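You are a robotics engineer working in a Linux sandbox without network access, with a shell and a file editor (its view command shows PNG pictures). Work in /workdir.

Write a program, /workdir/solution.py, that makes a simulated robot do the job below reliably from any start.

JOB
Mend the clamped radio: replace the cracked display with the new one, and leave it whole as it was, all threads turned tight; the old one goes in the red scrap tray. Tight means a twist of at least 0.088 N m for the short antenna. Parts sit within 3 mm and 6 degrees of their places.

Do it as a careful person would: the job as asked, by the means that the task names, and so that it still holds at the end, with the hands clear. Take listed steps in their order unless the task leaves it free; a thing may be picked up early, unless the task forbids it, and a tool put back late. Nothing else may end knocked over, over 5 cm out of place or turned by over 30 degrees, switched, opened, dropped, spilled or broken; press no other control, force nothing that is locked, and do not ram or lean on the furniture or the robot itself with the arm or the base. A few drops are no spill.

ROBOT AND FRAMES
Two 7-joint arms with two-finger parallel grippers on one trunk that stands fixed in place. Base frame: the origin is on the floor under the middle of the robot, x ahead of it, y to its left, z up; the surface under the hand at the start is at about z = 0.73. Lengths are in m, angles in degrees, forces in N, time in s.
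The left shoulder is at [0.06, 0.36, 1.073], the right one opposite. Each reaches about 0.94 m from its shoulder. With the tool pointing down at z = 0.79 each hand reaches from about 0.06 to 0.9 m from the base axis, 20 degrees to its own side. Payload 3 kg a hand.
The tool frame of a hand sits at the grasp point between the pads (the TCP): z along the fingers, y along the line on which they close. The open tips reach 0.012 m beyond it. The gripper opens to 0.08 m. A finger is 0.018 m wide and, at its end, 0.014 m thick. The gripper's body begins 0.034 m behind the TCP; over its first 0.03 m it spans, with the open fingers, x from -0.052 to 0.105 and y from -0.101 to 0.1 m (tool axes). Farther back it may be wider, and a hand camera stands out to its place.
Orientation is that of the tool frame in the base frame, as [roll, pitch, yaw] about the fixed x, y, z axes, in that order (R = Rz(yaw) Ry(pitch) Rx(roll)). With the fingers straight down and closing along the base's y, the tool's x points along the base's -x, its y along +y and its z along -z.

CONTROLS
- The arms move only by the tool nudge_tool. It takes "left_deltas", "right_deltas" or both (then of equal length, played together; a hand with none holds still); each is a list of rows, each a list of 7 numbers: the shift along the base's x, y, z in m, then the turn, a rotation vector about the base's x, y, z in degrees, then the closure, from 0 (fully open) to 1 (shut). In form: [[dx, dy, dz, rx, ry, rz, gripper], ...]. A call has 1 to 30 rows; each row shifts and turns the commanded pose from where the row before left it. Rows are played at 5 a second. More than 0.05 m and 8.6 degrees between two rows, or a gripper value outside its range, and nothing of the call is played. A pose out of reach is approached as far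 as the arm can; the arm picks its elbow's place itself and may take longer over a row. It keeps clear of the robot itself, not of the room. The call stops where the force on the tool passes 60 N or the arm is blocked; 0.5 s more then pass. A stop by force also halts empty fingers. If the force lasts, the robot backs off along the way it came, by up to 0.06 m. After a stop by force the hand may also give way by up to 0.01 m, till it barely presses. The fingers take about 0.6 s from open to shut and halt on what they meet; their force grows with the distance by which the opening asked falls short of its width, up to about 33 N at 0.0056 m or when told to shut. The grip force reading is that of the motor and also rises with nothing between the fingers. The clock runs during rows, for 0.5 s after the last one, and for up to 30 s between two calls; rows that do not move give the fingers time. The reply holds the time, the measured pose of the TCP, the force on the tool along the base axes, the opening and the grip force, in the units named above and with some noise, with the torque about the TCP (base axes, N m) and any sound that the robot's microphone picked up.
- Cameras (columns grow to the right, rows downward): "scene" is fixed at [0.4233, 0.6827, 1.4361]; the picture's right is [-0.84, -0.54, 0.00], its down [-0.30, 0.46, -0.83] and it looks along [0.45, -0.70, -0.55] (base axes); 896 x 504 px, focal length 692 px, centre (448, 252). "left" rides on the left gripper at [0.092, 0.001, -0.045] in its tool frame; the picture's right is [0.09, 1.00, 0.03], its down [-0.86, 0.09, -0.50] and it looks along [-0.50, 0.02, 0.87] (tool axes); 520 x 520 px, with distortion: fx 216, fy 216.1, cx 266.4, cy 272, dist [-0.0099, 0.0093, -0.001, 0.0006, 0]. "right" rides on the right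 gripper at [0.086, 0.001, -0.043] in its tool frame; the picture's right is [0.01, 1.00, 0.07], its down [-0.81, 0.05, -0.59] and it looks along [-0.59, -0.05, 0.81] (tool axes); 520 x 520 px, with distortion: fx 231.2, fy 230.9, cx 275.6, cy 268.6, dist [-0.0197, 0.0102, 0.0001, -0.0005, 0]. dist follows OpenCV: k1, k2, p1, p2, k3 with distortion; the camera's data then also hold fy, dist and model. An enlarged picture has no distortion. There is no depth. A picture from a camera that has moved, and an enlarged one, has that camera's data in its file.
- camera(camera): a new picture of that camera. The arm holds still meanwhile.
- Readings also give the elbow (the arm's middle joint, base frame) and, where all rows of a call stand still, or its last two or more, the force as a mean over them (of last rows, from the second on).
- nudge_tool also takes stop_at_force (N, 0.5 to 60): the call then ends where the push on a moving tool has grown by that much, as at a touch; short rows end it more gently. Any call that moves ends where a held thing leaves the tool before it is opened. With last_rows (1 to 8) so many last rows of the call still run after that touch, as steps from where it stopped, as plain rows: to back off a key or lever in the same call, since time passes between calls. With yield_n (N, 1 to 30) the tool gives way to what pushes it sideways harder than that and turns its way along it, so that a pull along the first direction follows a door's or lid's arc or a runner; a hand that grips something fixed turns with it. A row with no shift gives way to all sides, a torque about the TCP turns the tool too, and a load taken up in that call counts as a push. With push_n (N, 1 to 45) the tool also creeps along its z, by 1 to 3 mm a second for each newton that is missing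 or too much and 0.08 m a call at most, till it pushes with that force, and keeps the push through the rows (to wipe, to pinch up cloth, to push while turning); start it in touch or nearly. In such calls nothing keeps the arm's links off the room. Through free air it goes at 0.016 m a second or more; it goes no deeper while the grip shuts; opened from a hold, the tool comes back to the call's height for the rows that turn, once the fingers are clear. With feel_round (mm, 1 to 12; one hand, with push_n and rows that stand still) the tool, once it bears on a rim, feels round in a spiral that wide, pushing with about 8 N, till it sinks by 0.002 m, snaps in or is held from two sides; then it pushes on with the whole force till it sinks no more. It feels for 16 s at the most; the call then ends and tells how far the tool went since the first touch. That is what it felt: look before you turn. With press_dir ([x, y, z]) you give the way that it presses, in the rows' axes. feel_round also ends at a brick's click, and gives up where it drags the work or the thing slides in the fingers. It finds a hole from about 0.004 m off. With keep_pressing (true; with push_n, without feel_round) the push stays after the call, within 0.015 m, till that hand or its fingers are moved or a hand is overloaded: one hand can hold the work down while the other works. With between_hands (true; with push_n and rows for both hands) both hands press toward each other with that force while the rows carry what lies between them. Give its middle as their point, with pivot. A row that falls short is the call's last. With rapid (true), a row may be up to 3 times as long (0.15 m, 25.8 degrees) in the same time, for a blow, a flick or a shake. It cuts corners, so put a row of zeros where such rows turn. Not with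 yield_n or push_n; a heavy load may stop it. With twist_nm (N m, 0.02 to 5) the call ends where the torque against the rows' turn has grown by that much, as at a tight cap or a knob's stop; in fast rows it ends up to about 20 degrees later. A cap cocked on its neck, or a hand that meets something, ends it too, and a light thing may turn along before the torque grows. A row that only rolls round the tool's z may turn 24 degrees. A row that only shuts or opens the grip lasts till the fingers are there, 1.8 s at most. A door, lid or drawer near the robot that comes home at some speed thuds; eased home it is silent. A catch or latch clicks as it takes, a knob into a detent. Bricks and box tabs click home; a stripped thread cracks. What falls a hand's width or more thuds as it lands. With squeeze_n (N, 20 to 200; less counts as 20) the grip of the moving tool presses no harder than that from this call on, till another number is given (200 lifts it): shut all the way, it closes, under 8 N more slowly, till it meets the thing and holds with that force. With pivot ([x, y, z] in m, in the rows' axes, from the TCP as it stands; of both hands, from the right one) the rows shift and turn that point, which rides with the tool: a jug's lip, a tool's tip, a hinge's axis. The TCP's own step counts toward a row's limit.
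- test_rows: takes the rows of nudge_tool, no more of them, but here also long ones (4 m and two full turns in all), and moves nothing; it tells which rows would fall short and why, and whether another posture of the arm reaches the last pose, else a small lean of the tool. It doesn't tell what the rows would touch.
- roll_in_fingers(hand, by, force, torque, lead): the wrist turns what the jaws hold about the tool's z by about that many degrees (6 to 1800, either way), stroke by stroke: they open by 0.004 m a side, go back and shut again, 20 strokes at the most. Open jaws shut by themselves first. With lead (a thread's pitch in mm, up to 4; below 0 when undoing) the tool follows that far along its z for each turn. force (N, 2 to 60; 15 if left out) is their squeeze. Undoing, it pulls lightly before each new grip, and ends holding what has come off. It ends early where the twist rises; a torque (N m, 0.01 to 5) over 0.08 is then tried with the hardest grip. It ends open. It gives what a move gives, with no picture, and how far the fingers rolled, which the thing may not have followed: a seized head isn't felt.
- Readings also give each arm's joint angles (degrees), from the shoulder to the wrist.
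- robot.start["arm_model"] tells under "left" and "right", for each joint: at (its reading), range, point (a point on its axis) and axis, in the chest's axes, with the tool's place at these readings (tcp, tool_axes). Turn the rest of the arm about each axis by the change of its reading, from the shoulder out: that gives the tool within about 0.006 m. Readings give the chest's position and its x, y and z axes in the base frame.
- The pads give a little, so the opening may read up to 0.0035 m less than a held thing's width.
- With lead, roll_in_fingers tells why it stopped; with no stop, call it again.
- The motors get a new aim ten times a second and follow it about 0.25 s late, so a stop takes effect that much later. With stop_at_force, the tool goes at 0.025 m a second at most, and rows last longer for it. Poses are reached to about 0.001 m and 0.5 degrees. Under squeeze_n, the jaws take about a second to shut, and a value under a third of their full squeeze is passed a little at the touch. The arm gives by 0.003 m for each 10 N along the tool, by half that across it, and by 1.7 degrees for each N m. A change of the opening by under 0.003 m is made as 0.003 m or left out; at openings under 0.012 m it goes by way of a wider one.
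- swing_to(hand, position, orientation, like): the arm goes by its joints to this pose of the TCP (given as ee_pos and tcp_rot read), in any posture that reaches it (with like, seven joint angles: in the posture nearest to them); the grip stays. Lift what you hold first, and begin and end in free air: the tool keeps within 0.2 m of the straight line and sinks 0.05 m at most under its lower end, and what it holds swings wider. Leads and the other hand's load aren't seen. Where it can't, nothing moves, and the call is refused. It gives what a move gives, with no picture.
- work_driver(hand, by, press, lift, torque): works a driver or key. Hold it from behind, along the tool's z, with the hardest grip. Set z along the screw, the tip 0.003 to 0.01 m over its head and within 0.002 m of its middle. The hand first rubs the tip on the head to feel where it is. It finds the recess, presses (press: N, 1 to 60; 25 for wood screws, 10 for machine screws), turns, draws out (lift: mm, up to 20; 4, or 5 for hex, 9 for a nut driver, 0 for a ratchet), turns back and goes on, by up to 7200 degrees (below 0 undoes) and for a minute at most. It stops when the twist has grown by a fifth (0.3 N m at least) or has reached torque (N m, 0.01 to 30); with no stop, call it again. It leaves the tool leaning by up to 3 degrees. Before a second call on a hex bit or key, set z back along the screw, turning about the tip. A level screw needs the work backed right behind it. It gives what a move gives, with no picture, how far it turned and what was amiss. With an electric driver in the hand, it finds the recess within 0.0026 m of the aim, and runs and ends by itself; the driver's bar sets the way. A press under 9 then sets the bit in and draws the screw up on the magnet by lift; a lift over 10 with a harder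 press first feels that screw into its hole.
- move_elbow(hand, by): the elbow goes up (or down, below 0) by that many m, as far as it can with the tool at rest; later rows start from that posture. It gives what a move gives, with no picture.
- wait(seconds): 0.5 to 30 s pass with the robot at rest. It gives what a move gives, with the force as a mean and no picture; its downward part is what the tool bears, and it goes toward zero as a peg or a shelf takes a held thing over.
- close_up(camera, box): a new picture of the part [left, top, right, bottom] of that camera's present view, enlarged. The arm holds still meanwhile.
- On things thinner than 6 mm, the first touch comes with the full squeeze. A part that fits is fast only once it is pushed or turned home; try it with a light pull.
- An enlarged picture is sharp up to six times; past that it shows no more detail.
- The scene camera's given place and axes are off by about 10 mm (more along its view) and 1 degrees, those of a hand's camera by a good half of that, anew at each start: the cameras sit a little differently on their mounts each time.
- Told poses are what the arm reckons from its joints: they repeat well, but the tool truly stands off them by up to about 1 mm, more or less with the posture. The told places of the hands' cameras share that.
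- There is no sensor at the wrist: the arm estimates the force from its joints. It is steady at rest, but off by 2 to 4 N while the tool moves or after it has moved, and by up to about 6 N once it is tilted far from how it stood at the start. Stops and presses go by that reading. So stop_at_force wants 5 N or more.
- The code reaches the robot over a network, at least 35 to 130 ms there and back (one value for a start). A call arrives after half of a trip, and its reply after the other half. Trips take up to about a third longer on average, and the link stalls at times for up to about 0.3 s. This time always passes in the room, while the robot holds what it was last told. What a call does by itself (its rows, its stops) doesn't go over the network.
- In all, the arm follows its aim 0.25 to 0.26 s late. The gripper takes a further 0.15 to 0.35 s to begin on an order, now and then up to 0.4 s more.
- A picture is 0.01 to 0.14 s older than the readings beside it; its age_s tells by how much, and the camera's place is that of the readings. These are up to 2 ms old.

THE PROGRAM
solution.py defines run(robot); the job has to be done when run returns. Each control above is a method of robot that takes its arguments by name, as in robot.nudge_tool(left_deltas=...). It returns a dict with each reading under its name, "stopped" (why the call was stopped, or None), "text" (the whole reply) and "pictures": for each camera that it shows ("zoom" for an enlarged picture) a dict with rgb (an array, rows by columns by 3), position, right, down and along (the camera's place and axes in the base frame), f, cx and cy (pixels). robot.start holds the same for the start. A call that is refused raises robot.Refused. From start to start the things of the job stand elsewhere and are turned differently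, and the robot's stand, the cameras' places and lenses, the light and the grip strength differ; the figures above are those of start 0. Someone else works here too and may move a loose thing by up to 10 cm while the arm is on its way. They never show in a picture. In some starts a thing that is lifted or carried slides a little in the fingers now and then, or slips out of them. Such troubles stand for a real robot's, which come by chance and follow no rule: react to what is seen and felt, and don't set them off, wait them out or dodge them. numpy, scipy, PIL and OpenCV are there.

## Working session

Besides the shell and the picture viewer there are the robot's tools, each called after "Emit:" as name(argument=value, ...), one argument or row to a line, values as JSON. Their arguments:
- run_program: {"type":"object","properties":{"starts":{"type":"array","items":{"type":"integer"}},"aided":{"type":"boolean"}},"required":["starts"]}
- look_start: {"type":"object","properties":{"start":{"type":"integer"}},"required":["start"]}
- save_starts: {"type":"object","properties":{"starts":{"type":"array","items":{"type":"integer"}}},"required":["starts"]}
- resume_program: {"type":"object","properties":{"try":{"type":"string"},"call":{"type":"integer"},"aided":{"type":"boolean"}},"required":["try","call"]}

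Start 0 reads:
time_s: 0.0
left_ee_pos: [0.4451, 0.263, 1.1232]
left_tcp_rot: [180.0, 0.0, -180.0]
left_wrist_force: [-0.1, 0.2, -0.2]
left_moment: [-0.02, 0.01, 0.0]
left_finger_gap: 0.0801
left_grasp_force: 0.1
left_joint angles: [5.5, -28.9, 7.5, 139.5, 3.8, 69.3, 10.7]
left_elbow: [-0.022, 0.3571, 1.389]
right_ee_pos: [0.5059, -0.2358, 1.0891]
right_tcp_rot: [-180.0, -0.1, 180.0]
right_wrist_force: [0.0, -0.1, 0.0]
right_moment: [0.01, 0.0, -0.02]
right_finger_gap: 0.0801
right_grasp_force: 0.2
right_joint angles: [6.2, -15.5, 8.8, 132.7, 2.7, 62.7, 13.5]
right_elbow: [0.053, -0.348, 1.3991]
chest position: [0.0001, 0.0001, 1.073]
chest axes: [[1.0, 0.0, 0.0], [0.0, 1.0, 0.0], [0.0, 0.0, 1.0]]
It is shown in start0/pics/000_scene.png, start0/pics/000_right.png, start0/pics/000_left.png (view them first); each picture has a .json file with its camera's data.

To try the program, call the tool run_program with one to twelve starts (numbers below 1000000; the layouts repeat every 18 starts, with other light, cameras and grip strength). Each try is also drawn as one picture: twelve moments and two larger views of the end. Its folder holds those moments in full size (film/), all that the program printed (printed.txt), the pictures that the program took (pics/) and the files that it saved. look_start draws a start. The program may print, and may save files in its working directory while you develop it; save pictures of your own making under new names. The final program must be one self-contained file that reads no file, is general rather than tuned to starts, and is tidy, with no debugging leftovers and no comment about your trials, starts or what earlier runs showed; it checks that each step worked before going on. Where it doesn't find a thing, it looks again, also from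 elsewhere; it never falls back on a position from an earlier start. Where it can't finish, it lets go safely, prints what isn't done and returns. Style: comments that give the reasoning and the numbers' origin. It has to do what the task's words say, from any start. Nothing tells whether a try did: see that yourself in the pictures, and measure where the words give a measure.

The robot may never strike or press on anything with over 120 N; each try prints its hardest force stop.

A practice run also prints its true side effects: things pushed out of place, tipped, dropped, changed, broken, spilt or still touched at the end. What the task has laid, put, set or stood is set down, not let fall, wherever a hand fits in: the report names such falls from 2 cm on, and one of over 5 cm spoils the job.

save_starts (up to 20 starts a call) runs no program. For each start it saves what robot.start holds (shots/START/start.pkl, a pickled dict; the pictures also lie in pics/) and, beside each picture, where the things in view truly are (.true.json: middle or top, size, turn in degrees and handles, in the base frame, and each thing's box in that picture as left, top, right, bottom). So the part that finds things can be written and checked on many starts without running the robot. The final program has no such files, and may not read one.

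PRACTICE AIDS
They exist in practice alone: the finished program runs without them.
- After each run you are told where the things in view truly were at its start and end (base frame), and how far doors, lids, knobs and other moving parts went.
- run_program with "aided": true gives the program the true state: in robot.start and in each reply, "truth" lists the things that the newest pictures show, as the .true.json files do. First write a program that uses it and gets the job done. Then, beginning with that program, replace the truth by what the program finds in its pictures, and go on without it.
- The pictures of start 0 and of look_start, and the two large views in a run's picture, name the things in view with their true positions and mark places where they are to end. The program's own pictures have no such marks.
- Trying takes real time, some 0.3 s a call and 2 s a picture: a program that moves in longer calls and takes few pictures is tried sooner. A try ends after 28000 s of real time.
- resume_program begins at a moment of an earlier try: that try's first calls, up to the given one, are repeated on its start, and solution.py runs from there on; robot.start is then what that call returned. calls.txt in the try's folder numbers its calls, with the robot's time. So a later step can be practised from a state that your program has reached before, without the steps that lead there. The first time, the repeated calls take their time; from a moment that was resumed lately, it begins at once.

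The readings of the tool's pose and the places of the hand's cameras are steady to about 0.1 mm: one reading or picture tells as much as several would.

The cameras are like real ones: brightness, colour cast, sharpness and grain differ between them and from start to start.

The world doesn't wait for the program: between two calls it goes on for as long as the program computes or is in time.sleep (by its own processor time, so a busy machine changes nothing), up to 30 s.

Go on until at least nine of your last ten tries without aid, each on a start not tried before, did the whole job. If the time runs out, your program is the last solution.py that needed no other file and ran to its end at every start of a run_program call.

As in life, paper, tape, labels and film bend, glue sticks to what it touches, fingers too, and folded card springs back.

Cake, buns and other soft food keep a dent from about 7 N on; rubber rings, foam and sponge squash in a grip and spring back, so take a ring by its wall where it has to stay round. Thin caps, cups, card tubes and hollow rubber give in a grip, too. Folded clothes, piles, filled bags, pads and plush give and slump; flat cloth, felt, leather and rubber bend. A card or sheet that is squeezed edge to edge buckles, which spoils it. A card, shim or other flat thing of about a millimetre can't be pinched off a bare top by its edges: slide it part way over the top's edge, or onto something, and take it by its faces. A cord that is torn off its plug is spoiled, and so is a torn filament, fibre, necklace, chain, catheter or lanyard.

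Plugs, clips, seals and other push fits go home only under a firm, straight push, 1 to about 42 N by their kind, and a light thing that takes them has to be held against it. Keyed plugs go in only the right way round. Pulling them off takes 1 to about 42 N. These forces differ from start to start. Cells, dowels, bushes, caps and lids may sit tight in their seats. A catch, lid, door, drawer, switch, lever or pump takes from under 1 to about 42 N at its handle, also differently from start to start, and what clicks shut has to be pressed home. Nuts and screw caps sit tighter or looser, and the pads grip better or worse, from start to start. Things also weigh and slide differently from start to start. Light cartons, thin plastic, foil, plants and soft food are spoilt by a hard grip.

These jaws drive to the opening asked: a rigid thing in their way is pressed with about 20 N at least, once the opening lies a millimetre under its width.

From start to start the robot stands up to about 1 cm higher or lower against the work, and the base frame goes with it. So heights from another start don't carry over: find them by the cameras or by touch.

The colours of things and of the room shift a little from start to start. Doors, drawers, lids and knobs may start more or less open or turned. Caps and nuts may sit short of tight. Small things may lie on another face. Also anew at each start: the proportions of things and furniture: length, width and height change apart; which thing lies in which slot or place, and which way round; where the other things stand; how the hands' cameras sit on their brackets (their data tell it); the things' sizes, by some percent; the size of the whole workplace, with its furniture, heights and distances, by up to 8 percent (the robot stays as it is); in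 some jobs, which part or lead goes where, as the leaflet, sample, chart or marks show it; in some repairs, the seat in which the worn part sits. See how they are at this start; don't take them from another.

```bash
cd /workdir; ls -laR . | head -50; cat start0/pics/*.json; nproc; free -g; python3 -c "import numpy, scipy, cv2; print(numpy.__version__, scipy.__version__, cv2.__version__)"
```

```text
.:
total 16
drwxr-xr-x  4 agent agent 4096 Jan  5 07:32 .
drwxr-xr-x 22 root  root  4096 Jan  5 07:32 ..
drwxr-xr-x  2 agent agent 4096 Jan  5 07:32 pics
drwxr-xr-x  3 agent agent 4096 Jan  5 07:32 start0

./pics:
total 8
drwxr-xr-x 2 agent agent 4096 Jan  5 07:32 .
drwxr-xr-x 4 agent agent 4096 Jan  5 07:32 ..

./start0:
total 12
drwxr-xr-x 3 agent agent 4096 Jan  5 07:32 .
drwxr-xr-x 4 agent agent 4096 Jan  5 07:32 ..
drwxr-xr-x 2 agent agent 4096 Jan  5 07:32 pics

./start0/pics:
total 1604
drwxr-xr-x 2 agent agent   4096 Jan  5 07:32 .
drwxr-xr-x 3 agent agent   4096 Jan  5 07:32 ..
-rw-r--r-- 1 agent agent    274 Jan  1  1970 000_left.json
-rw-r--r-- 1 agent agent 487532 Jan  1  1970 000_left.png
-rw-r--r-- 1 agent agent    279 Jan  1  1970 000_right.json
-rw-r--r-- 1 agent agent 415311 Jan  1  1970 000_right.png
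-rw-r--r-- 1 agent agent    198 Jan  1  1970 000_scene.json
-rw-r--r-- 1 agent agent 708955 Jan  1  1970 000_scene.png
{"position": [0.3538, 0.2643, 1.1682], "right": [-0.0852, 0.996, -0.028], "down": [0.8627, 0.0877, 0.498], "along": [0.4985, 0.0184, -0.8667], "f": 216.0, "cx": 266.4, "cy": 272.0, "fy": 216.1, "dist": [-0.0099, 0.0093, -0.001, 0.0006, 0], "model": "radial", "age_s": 0.053}{"position": [0.4213, -0.2337, 1.1344], "right": [-0.0143, 0.9974, -0.0706], "down": [0.8081, 0.053, 0.5866], "along": [0.5889, -0.0487, -0.8068], "f": 231.2, "cx": 275.6, "cy": 268.6, "fy": 230.9, "dist": [-0.0197, 0.0102, 0.0001, -0.0005, 0], "model": "radial", "age_s": 0.051}{"position": [0.4233, 0.6827, 1.4361], "right": [-0.8418, -0.5398, 0.0], "down": [-0.2975, 0.464, -0.8344], "along": [0.4504, -0.7024, -0.5512], "f": 692.4, "cx": 448.0, "cy": 252.0, "age_s": 0.028}2
               total        used        free      shared  buff/cache   available
Mem:               3           0           3           0           0           3
Swap:              0           0           0
2.3.5 1.16.1 4.12.0
```

View /workdir/start0/pics/000_scene.png

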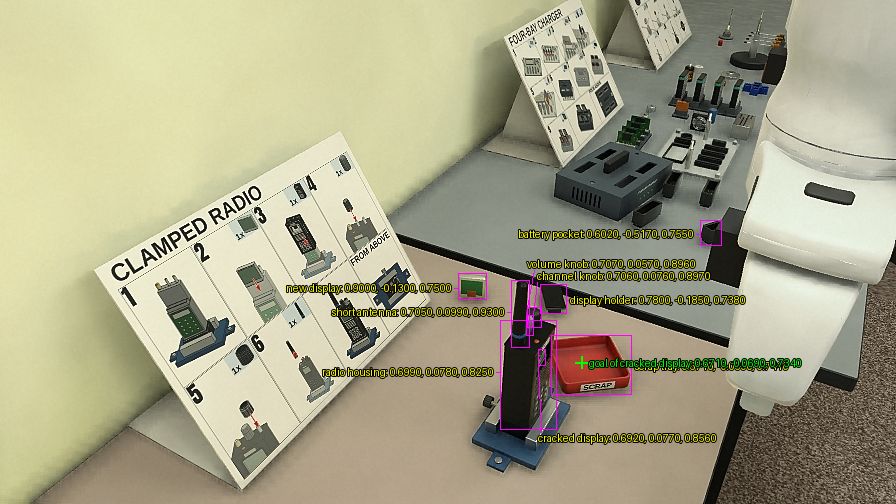

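View /workdir/start0/pics/000_right.png

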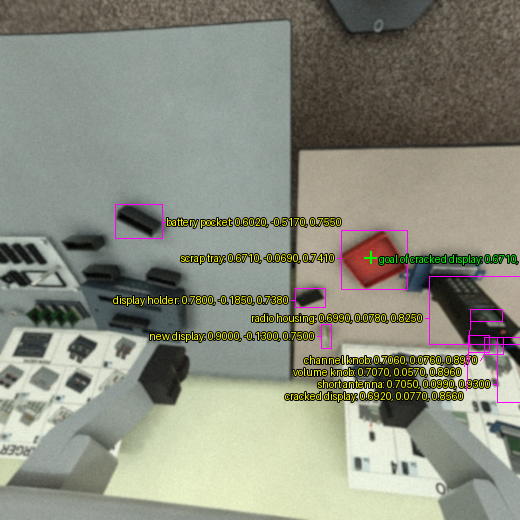

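View /workdir/start0/pics/000_left.png

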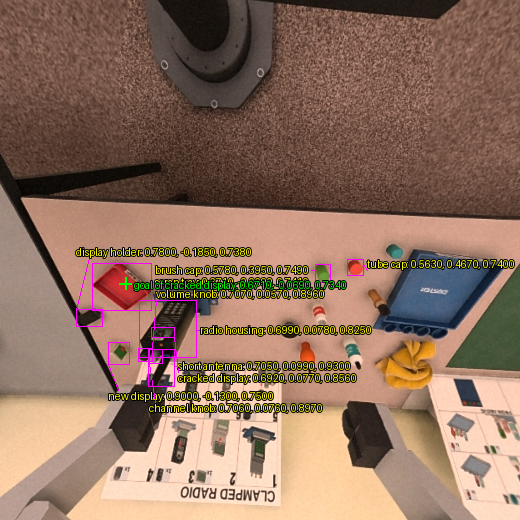

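Emit:
save_starts(
  starts=[0,1,2,3,4,5,6,7,8,9,10,11,12,13,14,15,16,17],
)

```text
shots/0: start.pkl, pics/000_scene.true.json, pics/000_right.true.json, pics/000_left.true.json
shots/1: start.pkl, pics/000_scene.true.json, pics/000_right.true.json, pics/000_left.true.json
shots/2: start.pkl, pics/000_scene.true.json, pics/000_right.true.json, pics/000_left.true.json
shots/3: start.pkl, pics/000_scene.true.json, pics/000_right.true.json, pics/000_left.true.json
shots/4: start.pkl, pics/000_scene.true.json, pics/000_right.true.json, pics/000_left.true.json
shots/5: start.pkl, pics/000_scene.true.json, pics/000_right.true.json, pics/000_left.true.json
shots/6: start.pkl, 
shots/7: start.pkl, 
shots/8: start.pkl, pics/000_scene.true.json, pics/000_right.true.json, pics/000_left.true.json
shots/9: start.pkl, pics/000_scene.true.json, pics/000_right.true.json, pics/000_left.true.json
shots/10: start.pkl, pics/000_scene.true.json, pics/000_right.true.json, pics/000_left.true.json
shots/11: start.pkl, pics/000_scene.true.json, pics/000_right.true.json, pics/000_left.true.json
shots/12: start.pkl, pics/000_scene.true.json, pics/000_right.true.json, pics/000_left.true.json
shots/13: start.pkl, 
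shots/14: start.pkl, pics/000_scene.true.json, pics/000_right.true.json, pics/000_left.true.json
shots/15: start.pkl, pics/000_scene.true.json, pics/000_right.true.json, pics/000_left.true.json
shots/16: start.pkl, pics/000_scene.true.json, pics/000_right.true.json, pics/000_left.true.json
shots/17: start.pkl, pics/000_scene.true.json, pics/000_right.true.json, pics/000_left.true.json
```

```bash
cd /workdir; ls -R shots | head -30; cat shots/0/pics/*scene*.true.json
```

```text
shots:
0
1
10
11
12
13
14
15
16
17
2
3
4
5
6
7
8
9

shots/0:
pics
start.pkl

shots/0/pics:
000_left.json
000_left.png
000_left.true.json
000_right.json
000_right.png
{"time_s": 0.0, "things": [{"name": "new display", "centre": [0.9, -0.13, 0.75], "size": [0.043, 0.011, 0.041], "yaw": 23.0, "tilt": 0, "foot_top_z": [0.73, 0.77], "box": [458, 273, 486, 299]}, {"name": "radio housing", "centre": [0.699, 0.078, 0.825], "size": [0.062, 0.04, 0.122], "yaw": -87.0, "tilt": 0, "foot_top_z": [0.764, 0.887], "box": [500, 320, 556, 429]}, {"name": "channel knob", "centre": [0.706, 0.076, 0.897], "size": [0.015, 0.015, 0.02], "yaw": -87.0, "tilt": 0, "foot_top_z": [0.887, 0.908], "box": [526, 315, 533, 335]}, {"name": "volume knob", "centre": [0.707, 0.057, 0.896], "size": [0.019, 0.019, 0.017], "yaw": -87.0, "tilt": 0, "foot_top_z": [0.887, 0.905], "box": [527, 307, 541, 327]}, {"name": "short antenna", "centre": [0.705, 0.099, 0.93], "size": [0.017, 0.017, 0.088], "yaw": -87.0, "tilt": 0, "foot_top_z": [0.887, 0.974], "box": [511, 280, 529, 347]}, {"name": "cracked display", "centre": [0.692, 0.077, 0.856], "size": [0.043, 0.011, 0.041], "yaw": -87.0, "tilt": 0, "foot_top_z": [0.836, 0.877], "box": [538, 349, 545, 365]}, {"name": "red scrap tray", "top": [0.671, -0.069, 0.734], "size": [0.09, 0.085], "yaw":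 -139.0}, {"name": "brush cap", "centre": [0.578, 0.395, 0.749], "size": [0.026, 0.026, 0.04], "yaw": 93.0, "tilt": 0, "foot_top_z": [0.73, 0.769]}, {"name": "scrap tray", "centre": [0.671, -0.069, 0.741], "size": [0.098, 0.093, 0.022], "yaw": -139.0, "tilt": 0, "foot_top_z": [0.73, 0.752], "box": [551, 335, 631, 394]}, {"name": "display holder", "centre": [0.78, -0.185, 0.738], "size": [0.032, 0.061, 0.016], "yaw": 35.0, "tilt": 180, "foot_top_z": [0.73, 0.746], "box": [540, 284, 566, 313]}, {"name": "tube cap", "centre": [0.563, 0.467, 0.74], "size": [0.029, 0.029, 0.02], "yaw": 137.0, "tilt": 0, "foot_top_z": [0.73, 0.75]}, {"name": "battery pocket", "centre": [0.602, -0.517, 0.755], "size": [0.067, 0.023, 0.034], "yaw": -122.0, "tilt": 0, "foot_top_z": [0.738, 0.772], "box": [700, 220, 721, 245]}]}
```

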